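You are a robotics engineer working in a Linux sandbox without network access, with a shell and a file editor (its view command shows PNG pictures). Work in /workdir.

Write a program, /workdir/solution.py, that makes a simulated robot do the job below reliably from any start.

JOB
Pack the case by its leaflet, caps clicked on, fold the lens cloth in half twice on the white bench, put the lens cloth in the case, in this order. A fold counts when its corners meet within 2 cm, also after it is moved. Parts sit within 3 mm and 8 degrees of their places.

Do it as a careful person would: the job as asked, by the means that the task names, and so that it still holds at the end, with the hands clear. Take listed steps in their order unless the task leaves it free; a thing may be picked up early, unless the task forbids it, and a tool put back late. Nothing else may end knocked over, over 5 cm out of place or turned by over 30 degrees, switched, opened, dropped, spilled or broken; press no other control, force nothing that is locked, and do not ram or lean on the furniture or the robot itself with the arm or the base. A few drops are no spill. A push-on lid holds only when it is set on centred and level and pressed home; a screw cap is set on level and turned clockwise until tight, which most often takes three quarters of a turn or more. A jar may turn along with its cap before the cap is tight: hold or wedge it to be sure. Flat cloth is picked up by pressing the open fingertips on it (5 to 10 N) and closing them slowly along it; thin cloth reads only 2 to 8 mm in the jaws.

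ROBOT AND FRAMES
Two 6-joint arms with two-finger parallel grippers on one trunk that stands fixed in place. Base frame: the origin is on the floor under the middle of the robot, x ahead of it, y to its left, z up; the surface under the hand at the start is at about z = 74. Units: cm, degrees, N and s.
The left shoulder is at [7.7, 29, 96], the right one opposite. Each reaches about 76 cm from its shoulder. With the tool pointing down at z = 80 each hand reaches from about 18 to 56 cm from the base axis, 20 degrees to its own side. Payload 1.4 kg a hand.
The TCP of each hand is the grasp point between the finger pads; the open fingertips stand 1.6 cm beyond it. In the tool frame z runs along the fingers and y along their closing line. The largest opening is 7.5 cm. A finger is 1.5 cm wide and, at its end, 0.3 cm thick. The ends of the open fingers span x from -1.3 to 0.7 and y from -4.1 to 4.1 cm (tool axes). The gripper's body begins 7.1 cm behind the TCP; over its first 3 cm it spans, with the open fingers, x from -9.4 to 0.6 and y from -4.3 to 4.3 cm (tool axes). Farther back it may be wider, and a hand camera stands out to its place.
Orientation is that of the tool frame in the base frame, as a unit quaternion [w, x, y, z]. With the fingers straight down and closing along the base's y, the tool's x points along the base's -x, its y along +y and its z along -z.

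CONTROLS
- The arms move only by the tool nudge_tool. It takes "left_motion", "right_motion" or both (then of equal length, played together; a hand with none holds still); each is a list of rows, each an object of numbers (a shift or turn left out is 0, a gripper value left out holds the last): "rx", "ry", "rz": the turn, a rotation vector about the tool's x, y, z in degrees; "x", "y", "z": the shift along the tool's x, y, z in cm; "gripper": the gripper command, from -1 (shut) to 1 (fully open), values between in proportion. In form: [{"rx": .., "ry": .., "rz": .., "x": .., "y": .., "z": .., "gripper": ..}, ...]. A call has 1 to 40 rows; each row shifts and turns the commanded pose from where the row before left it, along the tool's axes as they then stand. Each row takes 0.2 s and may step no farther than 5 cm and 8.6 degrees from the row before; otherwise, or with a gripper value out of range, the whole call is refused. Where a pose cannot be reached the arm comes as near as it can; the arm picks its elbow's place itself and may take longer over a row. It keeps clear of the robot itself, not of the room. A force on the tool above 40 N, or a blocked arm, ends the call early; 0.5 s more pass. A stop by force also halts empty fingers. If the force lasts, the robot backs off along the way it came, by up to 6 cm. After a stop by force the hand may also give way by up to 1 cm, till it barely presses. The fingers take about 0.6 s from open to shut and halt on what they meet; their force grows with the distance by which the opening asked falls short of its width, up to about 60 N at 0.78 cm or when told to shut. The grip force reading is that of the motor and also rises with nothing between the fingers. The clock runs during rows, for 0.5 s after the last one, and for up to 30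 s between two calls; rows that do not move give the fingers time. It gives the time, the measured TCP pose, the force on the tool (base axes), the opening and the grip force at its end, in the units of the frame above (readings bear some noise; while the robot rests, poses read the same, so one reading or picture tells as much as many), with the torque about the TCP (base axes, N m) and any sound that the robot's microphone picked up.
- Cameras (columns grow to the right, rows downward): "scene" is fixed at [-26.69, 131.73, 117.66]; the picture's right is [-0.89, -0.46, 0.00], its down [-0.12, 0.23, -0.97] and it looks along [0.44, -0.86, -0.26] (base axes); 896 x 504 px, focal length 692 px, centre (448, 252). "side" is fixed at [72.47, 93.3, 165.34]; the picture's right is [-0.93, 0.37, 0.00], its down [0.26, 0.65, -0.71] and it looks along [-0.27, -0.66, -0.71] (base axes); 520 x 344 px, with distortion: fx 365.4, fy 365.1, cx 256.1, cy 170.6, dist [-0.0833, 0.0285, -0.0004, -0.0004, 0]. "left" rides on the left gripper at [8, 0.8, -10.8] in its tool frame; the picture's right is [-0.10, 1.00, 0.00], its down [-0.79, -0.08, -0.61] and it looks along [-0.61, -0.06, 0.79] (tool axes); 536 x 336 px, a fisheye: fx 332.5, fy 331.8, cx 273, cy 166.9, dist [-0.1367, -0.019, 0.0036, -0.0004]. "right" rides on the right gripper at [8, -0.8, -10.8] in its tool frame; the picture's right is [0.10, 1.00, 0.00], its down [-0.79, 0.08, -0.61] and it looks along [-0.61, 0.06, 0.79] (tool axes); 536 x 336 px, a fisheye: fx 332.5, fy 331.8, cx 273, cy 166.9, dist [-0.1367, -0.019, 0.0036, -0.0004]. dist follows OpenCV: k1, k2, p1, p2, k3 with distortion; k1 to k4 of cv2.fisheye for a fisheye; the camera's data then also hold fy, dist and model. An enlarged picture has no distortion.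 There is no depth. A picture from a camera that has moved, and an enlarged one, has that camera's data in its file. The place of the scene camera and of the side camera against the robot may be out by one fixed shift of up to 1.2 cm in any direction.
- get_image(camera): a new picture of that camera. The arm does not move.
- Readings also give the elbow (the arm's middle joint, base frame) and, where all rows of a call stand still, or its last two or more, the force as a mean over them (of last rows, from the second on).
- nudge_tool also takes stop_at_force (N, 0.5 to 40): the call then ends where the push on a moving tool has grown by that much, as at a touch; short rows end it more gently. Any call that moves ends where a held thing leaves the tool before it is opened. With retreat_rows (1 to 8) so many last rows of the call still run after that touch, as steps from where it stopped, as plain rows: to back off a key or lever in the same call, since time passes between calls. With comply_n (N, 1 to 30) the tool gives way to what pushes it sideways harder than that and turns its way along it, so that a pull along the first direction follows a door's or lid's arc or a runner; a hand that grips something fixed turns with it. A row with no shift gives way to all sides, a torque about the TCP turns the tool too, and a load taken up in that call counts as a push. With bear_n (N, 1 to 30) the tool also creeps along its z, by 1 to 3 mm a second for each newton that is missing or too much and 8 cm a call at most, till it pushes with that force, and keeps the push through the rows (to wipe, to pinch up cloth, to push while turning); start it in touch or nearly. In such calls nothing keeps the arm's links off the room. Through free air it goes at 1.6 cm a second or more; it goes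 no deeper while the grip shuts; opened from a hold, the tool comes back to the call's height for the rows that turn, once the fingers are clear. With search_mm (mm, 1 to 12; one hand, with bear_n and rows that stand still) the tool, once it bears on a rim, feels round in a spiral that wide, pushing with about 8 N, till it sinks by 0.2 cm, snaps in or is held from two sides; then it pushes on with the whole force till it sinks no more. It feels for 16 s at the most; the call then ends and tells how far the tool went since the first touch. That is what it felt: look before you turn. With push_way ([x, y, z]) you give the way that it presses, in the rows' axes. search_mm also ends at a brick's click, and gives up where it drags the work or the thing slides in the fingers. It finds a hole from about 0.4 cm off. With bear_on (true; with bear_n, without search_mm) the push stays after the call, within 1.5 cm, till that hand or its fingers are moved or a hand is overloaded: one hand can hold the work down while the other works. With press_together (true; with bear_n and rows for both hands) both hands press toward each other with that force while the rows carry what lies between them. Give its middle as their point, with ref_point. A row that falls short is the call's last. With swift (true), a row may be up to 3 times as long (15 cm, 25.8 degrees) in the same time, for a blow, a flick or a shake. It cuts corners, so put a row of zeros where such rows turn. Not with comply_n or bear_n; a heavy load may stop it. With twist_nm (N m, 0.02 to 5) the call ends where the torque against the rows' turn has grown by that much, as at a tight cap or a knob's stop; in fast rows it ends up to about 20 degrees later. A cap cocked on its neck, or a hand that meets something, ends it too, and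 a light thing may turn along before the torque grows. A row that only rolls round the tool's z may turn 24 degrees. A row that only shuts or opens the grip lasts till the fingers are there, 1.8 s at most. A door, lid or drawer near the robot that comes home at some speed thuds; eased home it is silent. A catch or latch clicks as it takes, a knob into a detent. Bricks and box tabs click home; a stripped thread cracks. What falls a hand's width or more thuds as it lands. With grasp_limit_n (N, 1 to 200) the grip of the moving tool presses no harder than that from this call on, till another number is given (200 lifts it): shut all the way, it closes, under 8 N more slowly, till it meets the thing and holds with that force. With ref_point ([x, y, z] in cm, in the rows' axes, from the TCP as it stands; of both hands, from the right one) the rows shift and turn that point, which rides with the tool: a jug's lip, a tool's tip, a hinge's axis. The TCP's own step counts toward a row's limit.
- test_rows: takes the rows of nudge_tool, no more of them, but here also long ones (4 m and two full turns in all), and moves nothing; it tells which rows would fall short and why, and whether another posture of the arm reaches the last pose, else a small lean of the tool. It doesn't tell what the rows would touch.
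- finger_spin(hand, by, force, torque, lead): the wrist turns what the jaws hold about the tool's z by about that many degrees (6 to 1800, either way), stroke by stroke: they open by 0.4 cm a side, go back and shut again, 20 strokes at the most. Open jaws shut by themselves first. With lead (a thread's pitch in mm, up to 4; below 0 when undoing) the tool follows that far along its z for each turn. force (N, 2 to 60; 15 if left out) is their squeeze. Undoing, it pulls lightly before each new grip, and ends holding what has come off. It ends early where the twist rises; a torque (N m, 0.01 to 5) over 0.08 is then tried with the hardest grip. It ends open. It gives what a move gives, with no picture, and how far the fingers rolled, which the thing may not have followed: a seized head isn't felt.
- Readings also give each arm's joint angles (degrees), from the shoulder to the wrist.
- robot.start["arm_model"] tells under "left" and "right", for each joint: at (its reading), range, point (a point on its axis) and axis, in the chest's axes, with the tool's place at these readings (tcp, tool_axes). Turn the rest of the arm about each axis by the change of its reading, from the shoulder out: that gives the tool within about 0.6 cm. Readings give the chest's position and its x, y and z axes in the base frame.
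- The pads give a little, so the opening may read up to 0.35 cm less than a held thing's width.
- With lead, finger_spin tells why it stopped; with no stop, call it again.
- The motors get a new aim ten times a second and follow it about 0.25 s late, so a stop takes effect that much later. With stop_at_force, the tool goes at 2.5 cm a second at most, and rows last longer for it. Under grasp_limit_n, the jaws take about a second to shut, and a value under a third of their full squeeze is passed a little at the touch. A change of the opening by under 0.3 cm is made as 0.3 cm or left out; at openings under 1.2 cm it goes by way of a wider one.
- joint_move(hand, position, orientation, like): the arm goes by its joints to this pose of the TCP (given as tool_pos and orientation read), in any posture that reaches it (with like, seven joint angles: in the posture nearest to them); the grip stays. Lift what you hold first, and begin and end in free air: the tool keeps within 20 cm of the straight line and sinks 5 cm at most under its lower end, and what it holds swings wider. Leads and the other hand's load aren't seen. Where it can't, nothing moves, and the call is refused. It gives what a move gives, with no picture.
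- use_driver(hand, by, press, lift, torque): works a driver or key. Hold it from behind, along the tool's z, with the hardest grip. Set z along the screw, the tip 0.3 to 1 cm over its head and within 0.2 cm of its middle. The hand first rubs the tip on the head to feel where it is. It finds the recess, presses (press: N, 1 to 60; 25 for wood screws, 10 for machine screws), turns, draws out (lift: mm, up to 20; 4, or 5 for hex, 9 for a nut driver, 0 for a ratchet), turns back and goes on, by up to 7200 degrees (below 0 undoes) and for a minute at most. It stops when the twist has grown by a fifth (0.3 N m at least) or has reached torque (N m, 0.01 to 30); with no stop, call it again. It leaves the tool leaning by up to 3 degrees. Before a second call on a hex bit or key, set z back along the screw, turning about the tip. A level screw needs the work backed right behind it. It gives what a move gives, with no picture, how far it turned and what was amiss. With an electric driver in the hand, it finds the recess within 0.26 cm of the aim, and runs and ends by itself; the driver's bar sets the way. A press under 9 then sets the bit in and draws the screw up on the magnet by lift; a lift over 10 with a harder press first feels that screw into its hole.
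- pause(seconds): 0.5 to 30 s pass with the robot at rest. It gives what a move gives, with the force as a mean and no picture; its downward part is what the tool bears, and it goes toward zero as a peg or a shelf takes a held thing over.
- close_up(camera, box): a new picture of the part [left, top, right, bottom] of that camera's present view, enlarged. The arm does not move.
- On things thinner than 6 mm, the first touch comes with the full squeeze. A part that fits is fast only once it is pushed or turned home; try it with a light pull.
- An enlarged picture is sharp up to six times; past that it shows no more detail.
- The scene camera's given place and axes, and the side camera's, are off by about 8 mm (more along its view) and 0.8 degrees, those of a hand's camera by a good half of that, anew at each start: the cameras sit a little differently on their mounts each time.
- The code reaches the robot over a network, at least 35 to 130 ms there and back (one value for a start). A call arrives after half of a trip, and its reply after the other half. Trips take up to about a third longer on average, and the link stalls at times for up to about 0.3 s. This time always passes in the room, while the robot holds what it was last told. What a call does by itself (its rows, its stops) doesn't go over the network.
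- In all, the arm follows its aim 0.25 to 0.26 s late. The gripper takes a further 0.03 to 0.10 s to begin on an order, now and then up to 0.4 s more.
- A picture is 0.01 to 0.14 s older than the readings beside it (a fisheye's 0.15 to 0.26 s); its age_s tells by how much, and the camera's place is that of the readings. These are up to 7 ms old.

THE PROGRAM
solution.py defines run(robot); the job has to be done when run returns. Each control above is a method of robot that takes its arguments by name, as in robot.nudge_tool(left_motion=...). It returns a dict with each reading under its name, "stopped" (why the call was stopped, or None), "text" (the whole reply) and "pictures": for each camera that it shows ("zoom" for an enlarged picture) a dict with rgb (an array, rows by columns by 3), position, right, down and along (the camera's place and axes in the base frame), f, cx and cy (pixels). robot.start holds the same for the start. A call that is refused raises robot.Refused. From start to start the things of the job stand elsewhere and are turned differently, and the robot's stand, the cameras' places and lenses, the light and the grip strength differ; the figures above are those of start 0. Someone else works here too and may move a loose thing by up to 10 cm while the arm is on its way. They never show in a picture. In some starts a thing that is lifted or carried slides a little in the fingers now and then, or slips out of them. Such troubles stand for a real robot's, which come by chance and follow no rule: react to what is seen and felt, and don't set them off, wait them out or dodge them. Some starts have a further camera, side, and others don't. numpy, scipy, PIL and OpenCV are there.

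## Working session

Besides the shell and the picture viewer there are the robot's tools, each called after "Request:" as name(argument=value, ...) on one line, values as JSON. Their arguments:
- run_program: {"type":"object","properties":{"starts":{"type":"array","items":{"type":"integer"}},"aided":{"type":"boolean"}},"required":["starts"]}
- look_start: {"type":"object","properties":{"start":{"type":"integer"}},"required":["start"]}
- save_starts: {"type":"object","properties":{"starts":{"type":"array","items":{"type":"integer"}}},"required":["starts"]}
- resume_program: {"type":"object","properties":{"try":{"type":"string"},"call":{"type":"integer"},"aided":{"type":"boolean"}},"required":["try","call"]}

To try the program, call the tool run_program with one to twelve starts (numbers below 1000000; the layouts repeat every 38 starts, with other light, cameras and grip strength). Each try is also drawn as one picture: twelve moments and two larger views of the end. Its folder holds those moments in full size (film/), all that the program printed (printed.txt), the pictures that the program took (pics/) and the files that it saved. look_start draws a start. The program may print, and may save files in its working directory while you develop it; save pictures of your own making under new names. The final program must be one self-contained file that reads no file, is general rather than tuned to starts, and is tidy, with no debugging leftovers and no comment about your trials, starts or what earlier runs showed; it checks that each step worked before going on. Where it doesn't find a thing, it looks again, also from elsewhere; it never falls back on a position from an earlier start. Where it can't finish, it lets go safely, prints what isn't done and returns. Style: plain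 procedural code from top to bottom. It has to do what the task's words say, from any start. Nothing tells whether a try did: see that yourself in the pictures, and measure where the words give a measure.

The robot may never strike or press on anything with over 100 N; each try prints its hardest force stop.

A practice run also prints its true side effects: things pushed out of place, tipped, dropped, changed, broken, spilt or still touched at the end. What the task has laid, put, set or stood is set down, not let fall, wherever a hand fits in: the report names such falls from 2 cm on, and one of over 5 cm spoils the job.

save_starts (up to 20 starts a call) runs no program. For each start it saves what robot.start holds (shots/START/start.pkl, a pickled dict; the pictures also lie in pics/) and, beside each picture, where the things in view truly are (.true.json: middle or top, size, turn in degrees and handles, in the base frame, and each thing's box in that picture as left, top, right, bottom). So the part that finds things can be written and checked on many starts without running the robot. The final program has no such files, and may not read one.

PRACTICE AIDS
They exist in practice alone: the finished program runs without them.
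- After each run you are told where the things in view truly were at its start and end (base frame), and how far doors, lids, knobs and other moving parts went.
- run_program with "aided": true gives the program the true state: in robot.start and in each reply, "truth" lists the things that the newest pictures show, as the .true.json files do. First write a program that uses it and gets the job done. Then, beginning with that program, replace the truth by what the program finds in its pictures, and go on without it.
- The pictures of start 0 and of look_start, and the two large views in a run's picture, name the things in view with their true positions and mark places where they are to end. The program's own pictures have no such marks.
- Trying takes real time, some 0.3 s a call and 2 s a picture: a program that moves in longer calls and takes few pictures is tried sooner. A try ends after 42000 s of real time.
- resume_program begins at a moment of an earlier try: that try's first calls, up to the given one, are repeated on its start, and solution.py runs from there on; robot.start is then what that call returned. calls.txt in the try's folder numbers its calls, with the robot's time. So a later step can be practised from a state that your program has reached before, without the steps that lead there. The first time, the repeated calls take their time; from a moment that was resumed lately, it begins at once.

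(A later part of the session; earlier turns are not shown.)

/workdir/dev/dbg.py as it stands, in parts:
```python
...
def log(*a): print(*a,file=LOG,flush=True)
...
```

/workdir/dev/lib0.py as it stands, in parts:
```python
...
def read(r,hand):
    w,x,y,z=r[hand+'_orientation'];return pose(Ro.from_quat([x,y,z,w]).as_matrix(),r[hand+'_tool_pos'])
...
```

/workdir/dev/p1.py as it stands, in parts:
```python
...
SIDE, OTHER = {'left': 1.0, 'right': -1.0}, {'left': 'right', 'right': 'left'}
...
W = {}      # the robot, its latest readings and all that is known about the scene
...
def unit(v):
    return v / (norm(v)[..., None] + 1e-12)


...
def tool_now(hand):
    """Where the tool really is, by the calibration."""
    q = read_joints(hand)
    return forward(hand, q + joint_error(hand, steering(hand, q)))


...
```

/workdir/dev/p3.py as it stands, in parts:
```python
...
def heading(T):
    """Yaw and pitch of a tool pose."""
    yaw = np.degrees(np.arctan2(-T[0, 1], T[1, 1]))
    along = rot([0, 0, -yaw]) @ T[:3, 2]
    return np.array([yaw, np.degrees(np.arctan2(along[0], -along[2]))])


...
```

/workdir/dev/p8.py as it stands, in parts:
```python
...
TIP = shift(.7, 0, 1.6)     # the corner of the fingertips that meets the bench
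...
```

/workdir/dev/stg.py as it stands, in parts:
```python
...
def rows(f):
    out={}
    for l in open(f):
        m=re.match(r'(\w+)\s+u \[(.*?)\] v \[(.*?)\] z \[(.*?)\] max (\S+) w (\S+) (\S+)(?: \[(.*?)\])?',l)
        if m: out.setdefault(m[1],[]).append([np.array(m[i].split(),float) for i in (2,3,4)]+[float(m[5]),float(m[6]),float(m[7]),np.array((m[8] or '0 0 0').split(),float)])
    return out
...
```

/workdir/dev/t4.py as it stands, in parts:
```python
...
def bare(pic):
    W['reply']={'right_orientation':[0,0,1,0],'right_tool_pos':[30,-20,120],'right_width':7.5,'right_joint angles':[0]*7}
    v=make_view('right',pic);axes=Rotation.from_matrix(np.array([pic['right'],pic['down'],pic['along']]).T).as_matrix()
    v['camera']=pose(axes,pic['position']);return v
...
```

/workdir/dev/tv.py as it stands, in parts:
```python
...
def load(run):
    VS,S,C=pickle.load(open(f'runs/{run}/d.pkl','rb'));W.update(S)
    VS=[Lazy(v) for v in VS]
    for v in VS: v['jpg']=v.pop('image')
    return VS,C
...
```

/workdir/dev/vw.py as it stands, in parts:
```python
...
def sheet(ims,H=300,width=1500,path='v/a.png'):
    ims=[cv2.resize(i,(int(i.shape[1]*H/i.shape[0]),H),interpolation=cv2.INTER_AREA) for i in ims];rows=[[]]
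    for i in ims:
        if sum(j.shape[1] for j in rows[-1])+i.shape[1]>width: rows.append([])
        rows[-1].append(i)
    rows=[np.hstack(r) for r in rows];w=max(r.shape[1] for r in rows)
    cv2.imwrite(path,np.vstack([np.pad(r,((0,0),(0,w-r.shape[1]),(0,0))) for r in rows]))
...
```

```bash
cd /workdir; grep -h -E "^(rel2|landed2|tucked2|end2)|behind|aim tuck" runs/091_start{1075,1094,1106,1113,1151}/log.txt | cut -c1-200; cat dev/zs; ls runs/091_start1075
```

```text
landed2 u [28.6  0.4  0.  28.1] v [ 0.3  0.   0.  -0.2] z [0.2 0.2 0.1 0.1] max 28.6 w 4.66 4.64 [ 1.4 -1.3  0. ] 87
aim behind 0.0
rel2    u [15.7 15.7 14.9 14.7] v [1.7 1.2 1.5 1. ] z [0.2 1.1 1.  0.1] max 1.5 w 3.44 3.38 [12.1 -0.2  7. ] 113
aim tuck [44.9  21.92] [45.73 21.37] [7.39 5.  ]
landed2 u [15.7 15.9 14.9 14.7] v [1.7 1.2 1.6 1. ] z [0.2 0.7 0.5 0.1] max 1.4 w 4.72 7.51 [14.3  0.5 -0.2] 124
tucked2 u [14.  14.2 15.5 14.4] v [-1.6 -1.8 -1.8 -0.1] z [0.9 2.  2.5 0.1] max 3.1 w 0.16 7.51 [14.2 -1.7 -0.1] 126
end2    u [14.8 15.6 15.4 14.5] v [ 0.8 -0.2 -1.   0.4] z [1.3 0.5 1.9 0.1] max 2.4 w 3.98 7.51 [14.  -1.4  5.7] 128
landed2 u [28.7  0.6  0.  28.2] v [-0.2 -0.3  0.  -0.1] z [0.2 0.2 0.1 0.1] max 28.7 w 4.67 4.67 [ 1.1 -1.5 -0.1] 87
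aim behind 0.0
rel2    u [14.9 14.9 14.2 14.6] v [1.9 0.9 1.1 1.4] z [0.2 0.8 0.8 0.1] max 1.2 w 3.43 3.36 [11.9 -1.   6.9] 113
aim tuck [44.41 21.45] [44.3  21.13] [7.45 5.  ]
landed2 u [14.9 14.9 14.1 14.6] v [1.9 0.9 1.1 1.4] z [0.2 0.7 0.8 0.1] max 1.3 w 4.71 7.5 [13.   0.4 -0.3] 121
tucked2 u [13.8 14.6 13.8 14.2] v [-1.6 -1.6 -1.5 -0.2] z [1.5 1.1 2.7 0.1] max 2.9 w 0.21 7.5 [12.8 -1.7 -0.2] 123
end2    u [14.5 15.  14.2 14.7] v [-0.7 -1.  -0.9 -0.5] z [0.3 1.1 1.9 0.1] max 1.9 w 3.98 7.5 [12.5 -1.5  5.6] 125
landed2 u [28.4  0.3  0.  28.1] v [ 0.3 -0.2  0.  -0.5] z [0.2 0.2 0.1 0.1] max 28.4 w 4.67 4.67 [ 0.3 -0.9 -0.2] 86
aim behind 0.0
rel2    u [15.6 16.1 15.5 15. ] v [ 0.9 -0.1 -0.1 -0.1] z [0.1 1.1 1.1 0.1] max 1.5 w 3.43 3.4 [12.2 -1.3  6.8] 112
aim tuck [40.29 27.2 ] [41.38 26.94] [18.94  5.  ]
landed2 u [15.6 16.3 15.6 15. ] v [ 0.9 -0.2 -0.1 -0.1] z [0.2 0.8 0.7 0.1] max 1.5 w 4.71 7.5 [14.1 -0.4 -0.2] 120
tucked2 u [15.5 15.3 15.4 15. ] v [-1.1 -2.7 -2.8 -0.5] z [1.3 1.2 0.2 0.1] max 2.5 w 0.23 7.5 [14.1 -2.6 -0.1] 122
end2    u [15.5 15.3 15.9 14.8] v [ 0.4 -3.  -2.   0. ] z [1.3 1.8 1.5 0.1] max 3.5 w 3.98 7.5 [14.1 -2.6  5.7] 124
landed2 u [28.5  0.3  0.  28.2] v [ 0.4 -0.   0.  -0.5] z [0.2 0.2 0.1 0.1] max 28.5 w 4.68 4.66 [ 2.2 -0.4 -0.3] 90
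aim behind 0.0
rel2    u [15.5 15.3 14.7 14.8] v [1.4 0.5 0.8 0.4] z [0.2 1.1 1.  0.1] max 1.3 w 3.37 3.42 [13.6 -0.5  7. ] 116
aim tuck [45.5  25.22] [45.52 24.77] [8.45 5.  ]
landed2 u [15.5 15.3 14.7 14.8] v [1.4 0.5 0.8 0.4] z [0.2 0.8 0.6 0.1] max 1.2 w 4.64 7.47 [14.7  0.6 -0.2] 124
tucked2 u [15.1 15.  13.8 14.5] v [-2.  -2.1 -2.  -1.2] z [1.2 1.  2.4 0.3] max 2.4 w 0.22 7.47 [14.5 -1.4 -0. ] 126
end2    u [15.1 14.4 14.3 14.7] v [-1.5 -1.  -0.9 -0.9] z [1.4 2.  2.3 0.2] max 2.1 w 4.0 7.47 [14.4 -1.2  5.8] 128
landed2 u [28.6  0.3  0.  28.2] v [ 0.3 -0.1  0.  -0.4] z [0.2 0.2 0.1 0.1] max 28.6 w 4.68 4.68 [ 1.6 -0.9 -0.1] 90
aim behind 0.0
rel2    u [15.3 14.8 14.  14.6] v [3.  1.8 1.8 1.8] z [0.2 1.2 1.  0.1] max 1.9 w 3.35 3.31 [12.6  0.4  6.7] 116
aim tuck [50.14 24.02] [50.66 23.55] [-12.06   5.  ]
landed2 u [15.2 15.1 14.1 14.6] v [3.  1.7 1.8 1.8] z [0.2 0.7 0.9 0.1] max 1.7 w 4.64 7.49 [14.5  1.9 -0.2] 127
tucked2 u [15.4 15.  14.8 14.5] v [-0.9 -0.8 -0.7  0.3] z [0.1 0.3 2.4 0. ] max 2.6 w 0.23 7.49 [14.7 -0.3 -0. ] 129
end2    u [15.7 15.7 14.7 14.9] v [-0.2 -0.2  0.1 -0.4] z [0.1 0.3 1.2 0.1] max 1.5 w 4.02 7.49 [14.5  0.1  5.2] 131
#!/bin/bash
# newest run: log and sheet of z pictures
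d=$(ls -dt /workdir/runs/*/ | head -1); cat $d/log.txt | /workdir/dev/sq ${1:-125}; cd /workdir/dev; python3 -c "
from vw import *
import glob
f=sorted(glob.glob('$d/z*.png'))
if f: sheet([cv2.imread(i) for i in f],${2:-250})"
calls.txt
d.pkl
film
film.png
log.txt
pics
printed.txt
solution.py
z00_rel2.png
z01_end2.png
```

```bash
cd /workdir; for s in 1125 1132 1145 1107; do echo == $s; sed -n '/STAGE STRIP/,/^rel2/p' runs/091_start$s/log.txt | grep -v -E "^cost|^pair" | dev/sq 170; done
```

```text
== 1125
STAGE STRIP call 71 191.6 377 (array([47.46, 16.68]), 79.18611907958984, 13.783891677856445, 28.782394409179688)
strip u [29.6 1.4 . 28.1] v [.2 . . -.2] z [.1 .2 .1 .1] max 29.6 w 7.49 7.49 [13.5 -1.6 16.2] 71
aim right [32.03 12.61] [32.7 12.89]
aim left [34.62 26.15] [33.86 25.63]
landed2 u [29.6 1.4 . 28.1] v [.2 .1 . -.2] z [.1 .1 .1 .1] max 29.6 w 4.67 4.67 [.4 -1.7 -.3] 87
shut2 u [29. 3.2 3.2 27.8] v [.4 -.1 -.4 -.2] z [.2 1.8 .1 .1] max 25.9 w .23 .23 [2.4 -1.9 -.3] 90
aim behind .0
lifted2 u [29. 4.1 4.1 27.8] v [.5 -.3 -.5 -.2] z [.2 5.7 4. .1] max 25.5 w .19 .23 [3.2 -2. 3.7] 92
way2 u [15.9 . -. 14.8] v [.5 -.3 -.6 -.2] z [.2 12.5 10.8 .1] max 20.1 w .23 .23 [-.8 -2.1 10.5] 94
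aim far [50.36 24.46] [49.4 23.94] 2.0
aim far [49.4 23.94] [49.57 23.75] 2.0
aim far [49.57 23.75] [49.76 23.71] 2.0
aim far [49.76 23.71] None 2.0
laid2 u [16.2 12.7 12.7 14.8] v [.4 -.5 -.8 -.2] z [.1 3.1 1.5 .1] max 4.7 w .23 .23 [11.9 -2.3 1.] 102
stroked2 u [16.1 17.9 15.9 14.8] v [.6 -.4 -.7 -.2] z [.1 .3 1.6 .] max 3.1 w 3.38 3.38 [16.2 -2.3 -.1] 104
stroked2 u [16.2 18.1 16.5 14.8] v [.5 -.6 -1.1 -.1] z [.1 .2 1.6 .1] max 3.4 w 3.42 3.38 [16. -2.3 2.5] 105
borne2 u [16.2 17.9 16.6 14.8] v [.5 .1 -.5 -.1] z [.1 .3 1.5 .1] max 3.1 w 3.38 3.38 [12.6 -2.3 -.4] 109
nipped2 u [16. 17.8 15.5 14.7] v [.6 .1 -.5 -.1] z [.1 .3 1.6 .] max 3.1 w 1.94 3.38 [12.2 -2.4 -.4] 110
opened2 u [16.2 18. 16.5 14.8] v [.5 .1 -.6 -.2] z [.1 .3 1.6 .1] max 3.2 w 3.42 3.38 [12.4 -2.5 -.1] 112
rel2 u [16.2 18. 16.4 14.8] v [.5 .2 -.3 -.2] z [.1 .3 1.5 .1] max 3.2 w 3.42 3.38 [12.3 -2.4 6.9] 113
== 1132
STAGE STRIP call 74 187.7 364 (array([44.58, 12.6]), 97.12501668930054, 14.198116302490234, 27.59386444091797)
strip u [28.5 .4 . 28.2] v [-.1 -.3 . -.3] z [.2 .2 .1 .1] max 28.5 w 7.49 7.49 [14.9 -4.2 16.2] 74
aim right [31.77 3.85] [31.81 3.55]
aim left [30.01 17.94] [30.33 17.83]
landed2 u [28.5 .4 . 28.2] v [-.1 -.3 . -.3] z [.2 .2 .1 .1] max 28.5 w 4.67 4.67 [1.2 -1.8 -.2] 87
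shut2 u [28. 3. 3. 27.9] v [.1 -.8 -.5 -.2] z [.2 .4 . .1] max 25.0 w .27 .49 [3. -2. -.2] 90
aim behind .0
lifted2 u [28. 3.5 3.6 27.9] v [.1 -.8 -.5 -.2] z [.2 4.3 3.9 .1] max 24.8 w .27 .27 [3.6 -2.2 3.7] 92
way2 u [15. -.9 -.9 14.9] v [1.7 -.9 -.6 1.4] z [.2 10.5 10.2 .1] max 19.1 w .27 .27 [-.7 -2.3 10.] 94
aim far [44.33 21.04] [44.68 21.43] 2.3
aim far [44.68 21.43] [44.65 21.68] 2.3
aim far [44.65 21.68] [44.84 21.81] 2.3
aim far [44.84 21.81] None 2.3
laid2 u [15.3 11.8 11.9 15.] v [1.8 .5 .7 1.4] z [.2 1.7 1.3 .1] max 4.0 w .27 .27 [11.8 -.9 .8] 102
stroked2 u [15.7 15.7 15.3 15.2] v [2.3 1.4 1.6 1.8] z [.2 .6 .7 .1] max .9 w 3.42 3.38 [15.9 -.9 -.3] 104
stroked2 u [15.6 15.3 14.6 15.2] v [2.3 1.6 1.7 1.8] z [.2 1.1 1.6 .1] max 1.8 w 3.42 3.38 [15.7 -.8 2.1] 105
borne2 u [15.6 15. 14.4 15.2] v [2.3 .5 .8 1.8] z [.2 .4 .4 .] max 1.9 w 3.42 3.38 [12. -.8 -.4] 109
nipped2 u [15.3 14.7 13.7 15.] v [2.2 .5 .2 1.7] z [.2 .4 1.3 .1] max 2.8 w 1.94 3.38 [12.1 -.9 -.4] 110
opened2 u [15.6 14.9 14.4 15.2] v [2.3 .5 .6 1.8] z [.2 .4 .4 .] max 2.1 w 3.34 3.38 [12.1 -1. -.2] 112
rel2 u [15.6 14.5 14.2 15.2] v [2.3 .4 .4 1.8] z [.2 1.1 .8 .1] max 2.4 w 3.38 3.38 [12.1 -.9 6.7] 113
== 1145
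STAGE STRIP call 84 218.6 403 (array([46.59, 19.01]), 80.31121826171875, 14.58657455444336, 28.302732467651367)
strip u [28.6 .5 . 28.2] v [.2 -.4 . -.7] z [.2 .2 .1 .1] max 28.6 w 7.49 7.5 [14.5 -2. 16.4] 84
aim right [31.41 14.2] [31.86 15.34]
aim left [33.86 28.58] [33.79 28.14]
landed2 u [28.6 .5 . 28.2] v [.2 -.3 . -.7] z [.2 .2 .1 .1] max 28.6 w 4.68 4.69 [1. -1.1 -.3] 97
shut2 u [28. 3.1 3.2 27.7] v [.3 -.5 -.2 -.5] z [.2 .5 .2 .1] max 24.9 w .26 .27 [3. -1.2 -.3] 100
aim behind .0
lifted2 u [28. 3.9 4. 27.7] v [.3 -.4 -.2 -.5] z [.2 4.4 4.1 .1] max 24.5 w .26 .27 [3.8 -1.2 3.6] 102
way2 u [15.2 -.2 -.3 14.8] v [1.9 -.4 -.2 1.] z [.2 11.2 10.9 .1] max 19.1 w .26 .27 [-.4 -1.2 10.3] 104
aim far [49.17 27.29] [48.89 27.74] 2.0
aim far [48.89 27.74] [49.21 27.53] 2.0
aim far [49.21 27.53] [49.51 27.53] 2.0
aim far [49.51 27.53] None 2.0
laid2 u [15.8 12. 11.9 14.9] v [1.8 .6 .8 .9] z [.2 1.6 1.4 .1] max 4.3 w .26 .27 [11.9 -.1 .8] 112
stroked2 u [15.9 15.9 14.8 15.] v [1.9 .7 1.1 1.] z [.1 .2 .2 .] max 1.3 w 3.39 3.39 [16.4 -.2 -.1] 114
stroked2 u [15.8 15.6 14.4 14.9] v [2.1 .8 1.2 1.2] z [.2 1.1 1.3 .1] max 2.0 w 3.39 3.38 [16.2 -.2 2.3] 115
borne2 u [15.8 15.8 14.2 14.9] v [2.1 .9 1.2 1.1] z [.2 .3 1.4 .1] max 2.2 w 3.38 3.38 [12.8 -.2 -.2] 119
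nipped2 u [15.7 15.4 13.3 14.9] v [2.1 .9 1.2 1.1] z [.3 .9 1.7 .1] max 2.9 w 1.94 3.38 [12.3 -.3 -.2] 120
opened2 u [15.8 15.9 14. 15.] v [2.1 .8 1.3 1.1] z [.2 .4 1.5 .1] max 2.4 w 3.41 3.38 [12.7 -.4 -.1] 122
rel2 u [15.9 15.7 14. 15.] v [2.1 .8 1.3 1.1] z [.2 1.1 1.5 .1] max 2.4 w 3.41 3.38 [12.8 -.4 6.8] 123
== 1107
STAGE STRIP call 89 200.5 394 (array([46.48, 19.14]), 78.79405212402344, 14.429183959960938, 28.05353546142578)
strip u [28.6 .5 . 28.1] v [-.1 -.3 . -.2] z [.2 .2 .1 .1] max 28.6 w 7.51 7.48 [7.5 -10.8 16.9] 89
aim right [31.32 14.79] [31.57 14.54]
aim left [34.12 28.95] [34.2 28.83]
landed2 u [28.6 .5 . 28.1] v [-.1 -.3 . -.2] z [.2 .2 .1 .1] max 28.6 w 4.7 4.67 [.9 -1. -.3] 104
shut2 u [28.2 3. 3. 27.8] v [-.1 -.7 -.3 -.3] z [.2 .4 .1 .1] max 25.2 w .23 .26 [2.6 -1.1 -.3] 107
aim behind .0
lifted2 u [28.2 3.7 3.7 27.8] v [-.1 -.5 -.1 -.3] z [.2 4.3 4. .1] max 24.9 w .23 .26 [3.3 -1. 3.6] 109
way2 u [15.3 -.7 -.7 14.7] v [1.1 -.6 -.2 .9] z [.2 11.1 10.8 .1] max 19.4 w .23 .26 [-1. -1.1 10.4] 111
aim far [49.14 27.29] [48.99 26.81] 2.0
aim far [48.99 26.81] [49.21 26.87] 2.0
aim far [49.21 26.87] [49.38 26.69] 2.0
aim far [49.38 26.69] None 2.0
laid2 u [15.3 11.8 11.9 14.9] v [1.1 -.4 -.1 .8] z [.2 1.6 1.3 .1] max 4.0 w .23 .26 [11.5 -1. .9] 119
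stroked2 u [15.4 15.6 15.5 14.9] v [1.1 -.5 -.1 .8] z [.1 .1 .2 .] max 1.6 w 3.39 3.36 [15.9 -.8 -.1] 121
stroked2 u [15.3 15.2 14.9 14.8] v [1.2 -.5 .1 .9] z [.2 1.1 1.4 .1] max 1.9 w 3.39 3.36 [15.7 -.8 2.2] 122
borne2 u [15.3 15.5 15.3 14.8] v [1.2 -.5 -. .9] z [.1 .1 .2 .] max 1.7 w 3.39 3.36 [12.1 -1. -.3] 126
nipped2 u [15. 15.2 14.5 14.6] v [1.1 -.6 -.1 .8] z [.1 .2 .3 .] max 1.7 w 1.91 3.36 [12.1 -1. -.3] 127
opened2 u [15.3 15.6 15.5 14.8] v [1.1 -.5 -. .8] z [.2 .1 .2 .1] max 1.6 w 3.42 3.36 [12.3 -1.2 -.2] 129
rel2 u [15.3 15.4 15.2 14.7] v [1.2 -.3 .1 .9] z [.2 1. 1.1 .1] max 1.7 w 3.42 3.36 [12.1 -1.2 6.9] 130
```

```bash
cd /workdir/dev; cat > var.py <<'E'
import sys,glob,re,numpy as np
from stg import rows,f
T=[]
print('run       tip-c0(u v) tip-c3(u v) | inset est, true1 true2 (way, laid) | rel: c1-tip c2-tip | move c0 c3')
for r in sys.argv[1:]:
  for d in sorted(glob.glob('/workdir/runs/%s_*'%r)):
    try: R=rows(d+'/log.txt')
    except Exception: continue
    if 'rel2' not in R or 'laid2' not in R: continue
    u,v,z,_,_,_,t=R['laid2'][0];U,V,Z,m,*_=R['rel2'][0];uw,vw,zw,_,_,_,tw=R['way2'][0]
    if abs(u[1]-u[2])>1 or abs(z[1]-z[2])>1: continue
    est=float(re.findall(r'aim far.* (\S+)\n',open(d+'/log.txt').read())[0])
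    row=[t[0]-u[0],t[1]-v[0]+est,t[0]-u[3],t[1]-v[3]+est,est,vw[1]-tw[1]-est,vw[2]-tw[1]-est,v[1]-t[1]-est,v[2]-t[1]-est,U[1]-t[0],V[1]-v[1],U[2]-t[0],V[2]-v[2],U[0]-u[0],V[0]-v[0],U[3]-u[3],V[3]-v[3],m]
    T.append(row);print(d.split('/')[-1].replace('_start',':'),' '.join('%5.1f'%x for x in row))
T=np.array(T);print('mean    ',' '.join('%5.2f'%x for x in T.mean(0)));print('sd      ',' '.join('%5.2f'%x for x in T.std(0)))
E
python3 var.py 084 085 086 087 088 089 090 091
```

```text
run       tip-c0(u v) tip-c3(u v) | inset est, true1 true2 (way, laid) | rel: c1-tip c2-tip | move c0 c3
086:1031  -3.8  -0.4  -5.2   2.7   1.9  -0.9  -0.9  -0.9  -1.0   7.3   0.5   4.2   0.4   0.0   0.1  -0.1   0.2   3.7
087:1037  -4.3  -3.1  -4.5  -1.5  -1.9   1.3   2.2   1.5   2.1   3.1   1.0   2.1  -1.6   0.2   0.0   0.2   0.0   3.6
087:1072  -6.5  -4.9  -5.2  -4.9  -2.3   3.6   3.3   3.6   3.4   2.2   1.0   1.8   0.4  -0.2   0.4  -0.2   0.3   4.9
091:1075  -3.8  -0.1  -2.7   0.6   1.8  -0.7  -0.7  -0.6  -0.4   4.1   0.3   3.3   0.4   0.3   0.1   0.4   0.1   1.5
091:1094  -4.0  -0.1  -3.5   0.3   2.1  -0.8  -0.6  -0.8  -0.6   3.8   0.5   3.1   0.5  -0.2   0.6   0.0   0.5   1.2
091:1106  -4.4  -0.1  -3.7   0.7   2.0  -1.2  -1.0  -1.0  -0.9   4.8   0.3   4.2   0.2  -0.1   0.2   0.0   0.0   1.5
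091:1107  -3.8  -0.1  -3.4   0.2   2.0  -1.5  -1.1  -1.4  -1.1   3.9   0.1   3.7   0.2   0.0   0.1  -0.2   0.1   1.7
091:1113  -2.8   0.5  -2.1   1.3   1.9  -1.7  -1.7  -1.5  -1.5   2.6   0.5   2.0   0.8   0.0   0.4   0.0   0.2   1.3
091:1132  -3.5  -0.4  -3.2   0.0   2.3  -0.9  -0.6  -0.9  -0.7   2.7  -0.1   2.4  -0.3   0.3   0.5   0.2   0.4   2.4
091:1144  -4.6  -0.2  -4.4   1.2   1.9  -1.2  -1.1  -1.0  -0.9   4.8   0.8   4.1   1.0   0.1   0.3   0.2   0.2   1.6
091:1145  -3.9   0.1  -3.0   1.0   2.0  -1.2  -1.0  -1.3  -1.1   3.8   0.2   2.1   0.5   0.1   0.3   0.1   0.2   2.4
091:1151  -3.6   0.4  -2.9   1.5   2.2  -2.0  -1.7  -1.6  -1.5   3.0   0.8   2.2   0.7  -0.1   0.8  -0.1   0.7   1.9
mean     -4.08 -0.70 -3.65  0.26  1.33 -0.60 -0.41 -0.49 -0.35  3.84  0.49  2.93  0.27  0.03  0.32  0.04  0.24  2.31
sd        0.85  1.54  0.94  1.83  1.54  1.49  1.47  1.45  1.45  1.31  0.34  0.90  0.64  0.16  0.23  0.18  0.20  1.12
```

```bash
cd /workdir/dev; cat vw.py | head -40; python3 -c "
from vw import *
import glob
f=[ '/workdir/runs/091_start%d/z00_rel2.png'%s for s in (1075,1094,1106,1107,1113,1125,1132,1144,1145,1151)]
sheet([cv2.imread(i) for i in f],250)"; ls /workdir/runs/091_start1132/pics | tail -22 | tr '\n' ' '
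```

```text
"""python3 vw.py H run:id,id,... ... -> v/a.png (views side by side, rows of 4)"""
from tv import *
def bgr(v): return np.ascontiguousarray((v['image'][...,::-1]*190).clip(0,255).astype(np.uint8))
def overlay(v,name,T,im=None,col=(0,0,255)):
    im=bgr(v) if im is None else im
    e=model_edges(name,apply(inv(T),v['camera'][:3,3]));px=project(v,apply(T,e[:,:3]))
    for u,w in px[in_picture(v,px)]: cv2.circle(im,(int(u),int(w)),1 if im.shape[0]>400 else 0,col,-1)
    return im
def sheet(ims,H=300,width=1500,path='v/a.png'):
    ims=[cv2.resize(i,(int(i.shape[1]*H/i.shape[0]),H),interpolation=cv2.INTER_AREA) for i in ims];rows=[[]]
    for i in ims:
        if sum(j.shape[1] for j in rows[-1])+i.shape[1]>width: rows.append([])
        rows[-1].append(i)
    rows=[np.hstack(r) for r in rows];w=max(r.shape[1] for r in rows)
    cv2.imwrite(path,np.vstack([np.pad(r,((0,0),(0,w-r.shape[1]),(0,0))) for r in rows]))
if __name__=='__main__':
    ims=[]
    for a in sys.argv[2:]:
        run,ids=a.split(':');VS,C=load(run)
        for i in eval('['+ids+']'):
            im=bgr(VS[i]);cv2.putText(im,f"{i} n{VS[i]['n']}",(4,30),0,im.shape[0]/500,(0,0,255),2);ims.append(im)
    sheet(ims,int(sys.argv[1]))
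125_left.json 125_left.png 127_left.json 127_left.png 128_right.json 128_right.png 143_scene.json 143_scene.png 144_zoom.json 144_zoom.png 147_left.json 147_left.png 159_scene.json 159_scene.png 160_zoom.json 160_zoom.png 162_left.json 162_left.png 164_left.json 164_left.png 165_scene.json 165_scene.png 
```

```bash
cd /workdir/dev; cat dbg.py | head -70; cat tv.py; sed -n '50,66p' ../runs/091_start1087/calls.txt | cut -c1-200
```

```text
import pickle,os,time,traceback,inspect,sys
np.set_printoptions(precision=2,suppress=True,linewidth=180)
LOG=open('log.txt','w');VIEWS=[];CALLS=[]
def log(*a): print(*a,file=LOG,flush=True)
def begin(robot):
    W.update({'robot':robot,'reply':robot.start,'scene':{},'offset':{h:np.zeros(6) for h in SIDE},'drift':{h:np.zeros(3) for h in SIDE},'mount':{h:np.eye(4) for h in SIDE},'command':{},'sag':{h:np.zeros(6) for h in SIDE},'squeeze':{h:200 for h in SIDE},'heard':'','whites':{h:[] for h in SIDE},'open view':{},'active':None,'lost':{},'missed':[],'clicked':set(),'cloth':[],'front':20})
def pack_view(v):
    v={k:a for k,a in v.items() if k not in('free','hulls')};v['image']=cv2.imencode('.jpg',(v['image']*v['white']).round().astype(np.uint8),[cv2.IMWRITE_JPEG_QUALITY,96,cv2.IMWRITE_JPEG_SAMPLING_FACTOR,cv2.IMWRITE_JPEG_SAMPLING_FACTOR_444])[1];return v
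def who(k=2): return sys._getframe(k).f_code.co_name
_make_view=make_view
def make_view(*a):
    v=_make_view(*a);v['id']=len(VIEWS);v['scene']=dict(W['scene']);v['n']=len(CALLS);VIEWS.append(pack_view(v));CALLS.append(None);return v
_call=call
def call(tool_name,**a):
    r=_call(tool_name,**a);CALLS.append({k:v for k,v in r.items() if k not in('pictures','truth')})
    extra=[l for l in r['text'].split('\n') if l.strip() and not l.startswith(('left_','right_','chest','time_s','left joints allow','right joints allow','stops so far'))]
    if r['stopped'] or extra: log('   !',len(CALLS),r['stopped'],' '.join(extra)[:200])
    return r
def dump():
    pickle.dump((VIEWS,{k:W[k] for k in W if k in('scene','offset','mount','drift','cloth','front','whites','clicked','lost','sag')},CALLS),open('d.pkl','wb'))
"""rectified views: python3 dev/tv.py run cx,cy half n0:n1 [z]"""
import sys,os,pickle;os.chdir('/workdir')
exec(''.join(open(f'dev/p{i}.py').read() for i in range(1,9)))
note=lambda *a:None
np.set_printoptions(precision=2,suppress=True,linewidth=200)
class Lazy(dict):
    def __missing__(s,k):
        if k!='image': raise KeyError(k)
        s[k]=cv2.imdecode(s['jpg'],1).astype(np.float32)/np.float32(s['white']);return s[k]
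def load(run):
    VS,S,C=pickle.load(open(f'runs/{run}/d.pkl','rb'));W.update(S)
    VS=[Lazy(v) for v in VS]
    for v in VS: v['jpg']=v.pop('image')
    return VS,C
def rect_view(v,c,half,z=74.2,s=10):
    xs=c[0]+np.arange(half[0],-half[0],-1/s);ys=c[1]+np.arange(half[1],-half[1],-1/s);P=grid_points(xs,ys,z);px=project(v,P)
    im=(sample(v['image'],px)*in_picture(v,px)[:,None]).reshape(len(xs),len(ys),3);im=np.ascontiguousarray((im[...,::-1]*200).clip(0,255).astype(np.uint8))
    def at(p): return (int((c[1]+half[1]-p[1])*s),int((c[0]+half[0]-p[0])*s))
    for k in range(-40,80,5):
        cv2.line(im,at((k,c[1]+half[1])),at((k,c[1]+half[1]-.6)),(0,0,255));cv2.line(im,at((c[0]+half[0],k)),at((c[0]+half[0]-.6,k)),(0,0,255))
    cv2.drawMarker(im,at((v['tool']@TIP)[:2,3]),(255,0,0),0,10);cv2.putText(im,f"{v['hand']} {v['n']}",(4,22),0,.45,(0,0,255))
    return im
if __name__=='__main__':
    ims=[]
    for a in sys.argv[1:]:
        run,c,ns=a.split(':');VS,C=load(run);c=np.array(eval(c));n0,n1=eval(ns)
        for v in VS:
            if n0<=v['n']<=n1 and v['dist'] is not None: ims.append(rect_view(v,c,(18,12)));print(v['n'],v['hand'],v['camera'][:3,3],(v['tool']@TIP)[:3,3])
    cv2.imwrite('v/a.png',np.hstack(ims))
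50 131.9 s get_image
51 132.7 s nudge_tool
52 133.9 s nudge_tool
53 135.3 s nudge_tool
54 137.3 s nudge_tool
55 138.8 s nudge_tool
56 140.7 s nudge_tool
57 142.7 s nudge_tool
58 146.9 s nudge_tool
59 147.7 s joint_move
60 148.5 s joint_move
61 149.9 s nudge_tool
62 151.3 s nudge_tool
63 157.1 s nudge_tool
64 158.5 s nudge_tool
65 159.9 s nudge_tool
66 161.3 s nudge_tool
```

View /workdir/v/a.png

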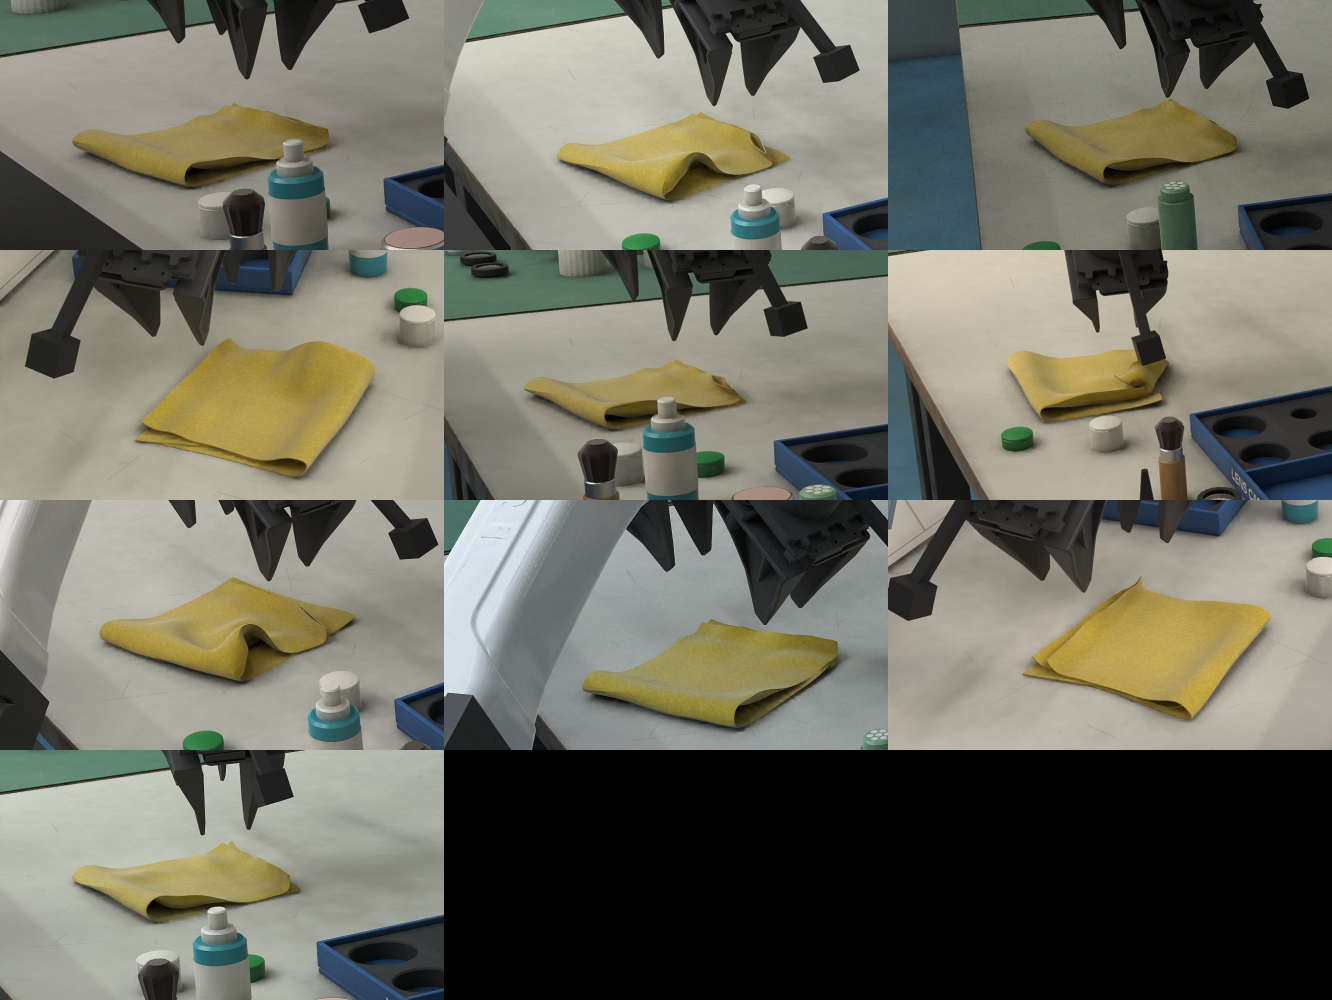

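```bash
cd /workdir/dev; cat > cl.py <<'E'
"""python3 cl.py run n0 n1: per-call tips, widths, corners"""
from tv import *
VS,C=load(sys.argv[1])
for i in range(int(sys.argv[2]),int(sys.argv[3])+1):
    c=C[i-1]
    if not c: continue
    W['reply']=c
    print(i,c['time_s'],*['%s w%.2f f%s'%((tool_now(h)@TIP)[:3,3].round(1),c[h+'_width'],np.round(c[h+'_wrist_force']).astype(int)) for h in SIDE],'' if 'corners' not in c else (c['corners']-[0,0,74]).round(1).tolist(),c['stopped'] and 'STOP' or '')
E
python3 cl.py 091_start1087 54 65 | ./sq 220; echo; sed -n '/STAGE FLAT/,/STAGE STRIP/p' ../runs/091_start1125/log.txt | ./sq 150;  python3 cl.py 091_start1125 52 70 | ./sq 220
```

```text
54 140.7 [53. 38.8 73.8] w4.29 f[0 0 2] [46.2 13.9 73.6] w3.99 f[-7 -6 9] [[40.8, 45.5, .1], [33.4, 18.3, .1], [60.3, 10.2, .1], [68.0, 37.3, .1]] 
55 142.7 [52.7 38.8 73.3] w4.29 f[-3 0 8] [46.1 14. 73.6] w3.99 f[-4 -4 11] [[40.8, 45.4, .1], [33.4, 18.3, .1], [60.3, 10.2, .1], [68.0, 37.3, .1]] 
56 146.9 [52.6 38.9 73.6] w1.22 f[1 0 0] [46.4 14.5 74.1] w1.25 f[1 1 0] [[41.5, 45.0, .1], [34.7, 17.7, .1], [58.7, 10.5, .1], [67.1, 37.2, .1]] STOP
57 147.7 [52.6 38.9 73.6] w1.22 f[0 -1 1] [46.5 14.5 74.] w1.25 f[-3 -2 0] [[41.5, 45.0, .1], [34.7, 17.7, .1], [58.7, 10.5, .1], [67.1, 37.2, .1]] 
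58 148.5 [52.6 39. 73.6] w1.22 f[-4 -1 0] [46.5 14.5 74.] w1.25 f[-2 -2 -1] [[41.5, 45.0, .1], [34.7, 17.7, .1], [58.7, 10.5, .1], [67.1, 37.2, .1]] 
59 149.9 [52.6 39. 73.6] w1.22 f[-1 0 1] [46.2 14.2 73.7] w1.25 f[5 2 10] [[41.5, 45.0, .1], [34.6, 17.7, .1], [58.8, 10.4, .1], [67.1, 37.2, .1]] 
60 151.3 [52.4 39. 73.2] w1.22 f[-4 0 8] [46.2 14.2 73.7] w1.25 f[4 3 9] [[41.5, 45.0, .1], [34.6, 17.7, .1], [58.8, 10.4, .1], [67.1, 37.2, .1]] 
61 157.1 [52.4 38.9 73.3] w0.68 f[-4 0 9] [46.2 14.3 73.7] w0.23 f[1 0 9] [[44.2, 45.1, .1], [35.0, 18.5, .1], [58.6, 10.6, .1], [66.1, 37.7, .1]] 
62 158.5 [52.4 38.9 73.3] w0.68 f[-4 0 9] [46.3 14.5 73.9] w0.23 f[-6 -6 2] [[44.0, 45.2, .1], [35.0, 18.5, .1], [58.6, 10.6, .1], [66.1, 37.7, .1]] 
63 159.9 [52.5 38.9 73.6] w0.68 f[-5 1 2] [46.3 14.5 73.9] w0.23 f[-1 -1 0] [[44.0, 45.2, .1], [35.0, 18.5, .1], [58.6, 10.6, .1], [66.0, 37.7, .1]] 
64 161.3 [52.1 38.9 74.2] w0.00 f[0 -1 0] [46. 14.1 74.2] w0.23 f[0 -2 -1] [[43.8, 44.9, .1], [34.5, 18.3, .1], [58.3, 10.1, .1], [66.6, 37.0, .1]] STOP
65 162.1 [52.1 38.9 74.2] w0.00 f[0 0 0] [46. 14.1 74.2] w0.23 f[-1 0 0] [[43.8, 44.9, .1], [34.5, 18.3, .1], [58.3, 10.1, .1], [66.6, 37.0, .1]] 

STAGE FLAT call 40 100.7 199 (array([49.87, 27.24]), 75.44642639160156, 28.616498947143555, 27.755615234375)
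cost lay down the folded cloth 1.8
cost look at the cloth .7
aim right [60.17 9.52] [33.18 17.67] -.28399259706854485
cost look at the cloth .5
aim left [66.54 36.76] [39.94 44.81] .6389890793420004
fold [46.44 11.43] -10 [. 35. .] [. 15. .]
STAGE STRIP call 71 191.6 377 (array([47.46, 16.68]), 79.18611907958984, 13.783891677856445, 28.782394409179688)
52 134.0 [53.2 39.2 73.9] w4.29 f[0 2 2] [46.4 14. 73.7] w4.22 f[-2 -1 9] [[40.8, 45.5, .1], [33.5, 18.3, .1], [60.4, 10.3, .1], [68.1, 37.4, .1]] 
53 135.9 [52.8 39.2 73.4] w3.95 f[3 1 8] [46.4 14. 73.6] w4.22 f[-2 0 9] [[40.9, 45.5, .1], [33.5, 18.3, .1], [60.5, 10.4, .1], [67.9, 37.6, .1]] 
54 143.7 [52.7 39.2 73.4] w0.19 f[0 0 8] [46.4 14.1 73.6] w0.42 f[-3 -2 9] [[42.2, 45.0, .1], [34.9, 17.8, .1], [57.4, 10.7, .1], [65.9, 37.5, .1]] 
55 145.6 [52.7 39.2 73.4] w0.19 f[0 0 10] [46.6 14.5 74.] w0.19 f[3 2 1] [[42.2, 45.0, .1], [37.0, 17.2, .1], [56.8, 10.6, .1], [65.9, 37.3, .1]] 
56 147.0 [52.8 39.2 73.6] w0.19 f[4 2 1] [46.6 14.5 74.] w0.19 f[3 4 0] [[42.2, 45.0, .1], [37.0, 17.2, .1], [56.8, 10.6, .1], [65.9, 37.3, .1]] 
57 148.4 [52.5 39.1 76.7] w0.19 f[6 1 -5] [46.6 14.4 76.9] w0.19 f[-4 -3 -2] [[42.5, 44.7, .1], [36.8, 17.1, .1], [56.7, 10.7, .1], [64.8, 37.7, .1]] 
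58 150.9 [52.7 39.1 88.7] w0.19 f[-9 -1 -3] [46.6 14.6 88.6] w0.19 f[-2 0 -3] [[53.4, 41.9, 2.4], [45.0, 15.3, 4.3], [46.7, 13.8, 3.4], [54.2, 40.8, 3.0]] 
59 158.8 [62. 29.2 88.3] w0.19 f[-13 0 -2] [37.7 33.1 88.7] w0.19 f[-4 -9 1] [[65.5, 29.6, 3.2], [37.7, 34.1, 3.5], [36.5, 34.3, 3.7], [64.1, 29.8, 2.7]] 
60 160.2 [61.8 28. 85.2] w0.19 f[3 -1 0] [37.5 32.3 86.2] w0.19 f[1 2 1] [[64.9, 28.4, .1], [37.2, 33.2, 1.0], [35.6, 32.5, 1.3], [63.4, 28.9, .1]] 
61 161.6 [61. 23.1 84.] w0.19 f[-10 2 -1] [36.6 27.4 84.] w0.19 f[2 6 -2] [[65.1, 27.6, .1], [37.4, 32.5, .1], [35.5, 30.7, .1], [63.4, 27.8, .1]] 
62 163.1 [60. 18.2 80.5] w0.19 f[-9 3 -1] [35.6 22.5 80.8] w0.19 f[3 6 -3] [[64.7, 26.1, .1], [37.0, 31.4, .1], [35.0, 29.9, .1], [63.0, 26.4, .1]] 
63 164.5 [59.6 14.2 77.5] w0.19 f[1 0 2] [35. 18.4 77.1] w0.19 f[2 2 1] [[64.8, 25.0, .1], [36.8, 28.7, .1], [35.0, 28.3, .1], [63.0, 25.1, .1]] 
64 166.0 [58.8 9.3 75.2] w0.19 f[-1 1 1] [34.1 13.7 75.2] w0.19 f[3 6 -5] [[64.1, 20.9, .1], [36.2, 25.0, .2], [34.7, 25.2, .1], [62.5, 20.8, .1]] 
65 167.8 [58.6 9.4 74.9] w3.50 f[6 -3 -1] [34.2 13.8 75.4] w3.53 f[-1 0 0] [[64.1, 20.9, .1], [36.2, 25.1, .2], [34.8, 25.3, .1], [62.5, 20.8, .1]] 
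66 169.8 [58.6 9.5 80.4] w3.50 f[0 0 -1] [34.3 13.9 81.5] w3.53 f[1 2 -3] [[64.1, 20.9, .1], [36.2, 25.1, .2], [34.8, 25.3, .1], [62.5, 20.8, .1]] 
67 177.3 [58.6 9.5 80.4] w3.50 f[-1 0 -1] [27. -44.7 100.9] w7.49 f[-2 4 -4] [[64.1, 20.9, .1], [36.2, 25.1, .2], [34.8, 25.3, .1], [62.5, 20.8, .1]] 
68 182.7 [47.2 14.9 90.5] w7.49 f[8 0 1] [27. -44.8 100.9] w7.49 f[0 4 -2] [[64.1, 20.9, .1], [36.2, 25.1, .2], [34.8, 25.3, .1], [62.5, 20.8, .1]] 
70 191.6 [47.9 21.6 90.2] w7.49 f[5 -1 1] [27. -44.8 100.9] w7.49 f[-1 3 -2] [[64.1, 20.9, .1], [36.2, 25.1, .2], [34.8, 25.3, .1], [62.5, 20.8, .1]] 
```

```bash
cd /workdir/dev; cat > f1.py <<'E'
"""fold-1 pinch statistics"""
from tv import *
import glob,re
for r in sys.argv[1:]:
  for d in sorted(glob.glob('runs/%s_*'%r)):
    try: VS,C=load(d[5:]);L=open(d+'/log.txt').read();n0=int(re.search(r'STAGE FLAT call (\d+)',L)[1])
    except Exception: continue
    cs=[(i+1,c) for i,c in enumerate(C) if c and i>=n0 and 'corners' in c]
    k=next((k for k,(i,c) in enumerate(cs) if c['left_width']<2),None)
    if not k: continue
    def tip(c,h): W['reply']=c;return (tool_now(h)@TIP)[:3,3]
    j=next((j for j in range(k,len(cs)) if tip(cs[j][1],'left')[2]>75.5),k+1)-1
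    a,b=cs[k-1][1],cs[j][1];A=a['corners'][:,:2];u=unit(A[2]+A[3]-A[0]-A[1]);v=np.array([-u[1],u[0]]);D=(b['corners'][:,:2]-A)
    m=re.search(r'fold 1 gap (\S+) (\S+) shear (\S+) (\S+)',open(d+'/printed.txt').read())
    W['reply']=a
    print(d[5:].replace('_start',':'),'pitch',*[int(heading(tool_now(h))[1]) for h in SIDE],'in %.1f %.1f'%((A[0]-tip(a,'left')[:2])@v,(tip(a,'right')[:2]-A[1])@v),'off %.1f %.1f'%tuple((tip(a,h)[:2]-A.mean(0))@u for h in SIDE),'L',(D@u)[[0,3]].round(1),'R',(D@u)[[1,2]].round(1),'w',cs[k][1]['left_width'],cs[k][1]['right_width'],b['left_width'],b['right_width'],'S' if cs[k][1]['stopped'] else '','|',*(m.groups() if m else []))
E
python3 f1.py 081 082 083 084 085 086 087 088 091 | ./sq 200
```

```text
083:500 pitch 14 34 in 2.4 -.2 off -.9 -.8 L [1.5 -2.1] R [1.6 -2.1] w .19 .15 .19 .15 | -.3 -.4 -.4 -.5
083:501 pitch 15 24 in 1.6 .7 off -.0 -.4 L [1.6 -1.8] R [2.7 -3.] w .18 .16 .18 .16 | .6 -.5 -.7 -.5
083:502 pitch 15 34 in 1.7 .5 off -.2 .4 L [1.7 -1.9] R [1.5 -1.7] w .17 .18 .17 .17 | -.1 .2 -.8 -.8
083:504 pitch 15 34 in 1.7 .3 off -.2 .4 L [2. -1.6] R [1.6 -1.9] w .17 .17 .17 .17 | .3 -.1 -.5 -.6
083:505 pitch 14 34 in 1.1 1.9 off .7 .4 L [1.5 -2.] R [1.4 -2.1] w .19 .18 .19 .17 | .7 -1.0 -.2 -.1
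083:513 pitch 15 25 in 1.4 1.0 off -.6 .3 L [2. -1.7] R [1.9 -1.8] w .17 .17 .17 .17 | .4 -.3 -.1 -.1
083:520 pitch 14 25 in 1.4 .7 off -.4 .1 L [1.8 -1.5] R [1.6 -1.6] w .17 .17 .17 .17 | .7 -.2 -.4 -.3
086:1030 pitch 14 35 in 2.1 1.1 off -1.3 -.2 L [1.3 -2.] R [1.5 -1.4] w .18 .18 .18 .18 | .9 -.1 -.3 -.3
086:1031 pitch 14 35 in 1.3 1.1 off -.5 .1 L [1.5 -2.3] R [1.9 -1.9] w .16 .16 .16 .16 | -.0 -.2 -.3 -.2
086:1034 pitch 14 34 in 2.2 -.0 off -1.2 .2 L [1.5 -1.9] R [1.4 -1.8] w .17 .17 .17 .17 | .4 .1 -.7 -.7
086:1037 pitch 14 35 in .9 1.8 off .7 .4 L [1.6 -2.5] R [.5 -.2] w 1.31 1.3 3.98 4.01 S | -.5 2.9 -2.7 -2.6
086:1049 pitch 14 34 in 2.7 -.2 off -1.3 .2 L [1.4 -1.9] R [2. -1.6] w .18 .3 .18 .18 | .4 -.1 -.4 -.4
086:1056 pitch 5 34 in 1.5 .4 off -1.2 .3 L [1.5 -2.] R [2.1 -1.8] w .17 .17 .17 .17 | -.5 -.3 -.6 -.8
087:1030 pitch 14 35 in 2.0 1.4 off -1.3 -.2 L [1.4 -2.6] R [1.4 -1.8] w .16 .16 .16 .16 | .5 .0 -.6 -.5
087:1031 pitch 14 24 in 1.5 .8 off -.6 -.1 L [1.5 -2.] R [1.4 -2.] w .19 .16 .19 .16 | .4 -.2 -.4 -.4
087:1034 pitch 15 34 in 2.0 -.1 off -.4 -.2 L [2. -1.8] R [1.4 -2.] w .17 .17 .17 .17 | -.2 -.1 -.7 -.7
087:1037 pitch 15 34 in .8 2.0 off .8 .3 L [1.7 -1.9] R [1.3 -2.3] w .18 .16 .18 .16 | .5 -.9 -.2 -.2
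087:1049 pitch 14 35 in 2.9 -.2 off -1.6 -.0 L [1.4 -2.] R [1.4 -1.8] w .18 .18 .18 .18 | .2 .3 -.9 -.9
087:1056 pitch 5 34 in 1.8 .4 off -1.0 .5 L [1.4 -2.1] R [2.1 -1.8] w .17 .17 .17 .17 | -.3 -.6 -.5 -.6
087:1068 pitch 15 35 in 1.9 1.2 off -.9 .1 L [1.5 -1.9] R [1.6 -1.5] w .18 .18 .18 .18 | .8 -.0 -.4 -.3
087:1072 pitch 14 44 in 1.4 .6 off -.4 .0 L [1.7 -1.6] R [1.4 -1.8] w .16 .18 .16 .18 | .0 .5 -.9 -.9
091:1069 pitch 14 34 in 1.4 1.1 off -.4 .1 L [1.4 -2.1] R [1.5 -1.9] w .16 .18 .16 .18 | .1 .0 -.8 -.7
091:1075 pitch 14 34 in 1.8 1.1 off -.2 .0 L [1.4 -1.7] R [1.4 -1.8] w .2 .2 .2 .18 | .5 .0 -.5 -.4
091:1087 pitch 14 34 in 2.9 -.5 off -1.1 -.4 L [3. -1.3] R [1.1 -1.9] w 1.22 1.25 .0 .23 S |
091:1094 pitch 5 34 in 1.7 .6 off -1.0 .4 L [1.6 -1.9] R [2. -1.8] w .18 .18 .18 .16 | -.1 -.3 -.5 -.6
091:1106 pitch 14 35 in 1.9 1.1 off -1.0 -.0 L [1.6 -2.] R [1.6 -1.9] w .18 .16 .18 .16 | .9 -.2 -.3 -.3
091:1107 pitch 14 24 in 1.5 1.3 off -.6 .0 L [1.3 -1.9] R [1.4 -2.] w .2 .17 .2 .17 | .1 -.3 -.5 -.5
091:1113 pitch 14 35 in .8 2.0 off .7 .5 L [1.6 -2.1] R [1.3 -1.8] w .2 .18 .18 .18 | .9 -.0 -.3 -.3
091:1125 pitch 14 34 in 2.7 -.5 off -1.2 -.2 L [1.4 -1.8] R [3.7 -3.6] w .19 .42 .19 .19 | .3 .0 -1.6 -1.4
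091:1132 pitch 5 35 in 1.7 .6 off -.7 .3 L [1.7 -2.1] R [2.1 -1.5] w .15 .3 .15 .19 | .2 -.3 -.3 -.4
091:1144 pitch 15 35 in 2.0 1.1 off -1.0 -.4 L [1.5 -2.4] R [1.5 -1.6] w .15 .19 .15 .19 | .6 -.1 -.5 -.4
091:1145 pitch 14 24 in 1.6 .8 off -.6 .2 L [1.4 -2.1] R [2.3 -1.7] w .17 .36 .17 .18 | .9 -.4 -.5 -.5
091:1151 pitch 15 35 in 1.5 1.4 off .6 .4 L [1.7 -1.6] R [1.3 -2.1] w .2 .2 .2 .2 | .7 -.1 -.4 -.3
```

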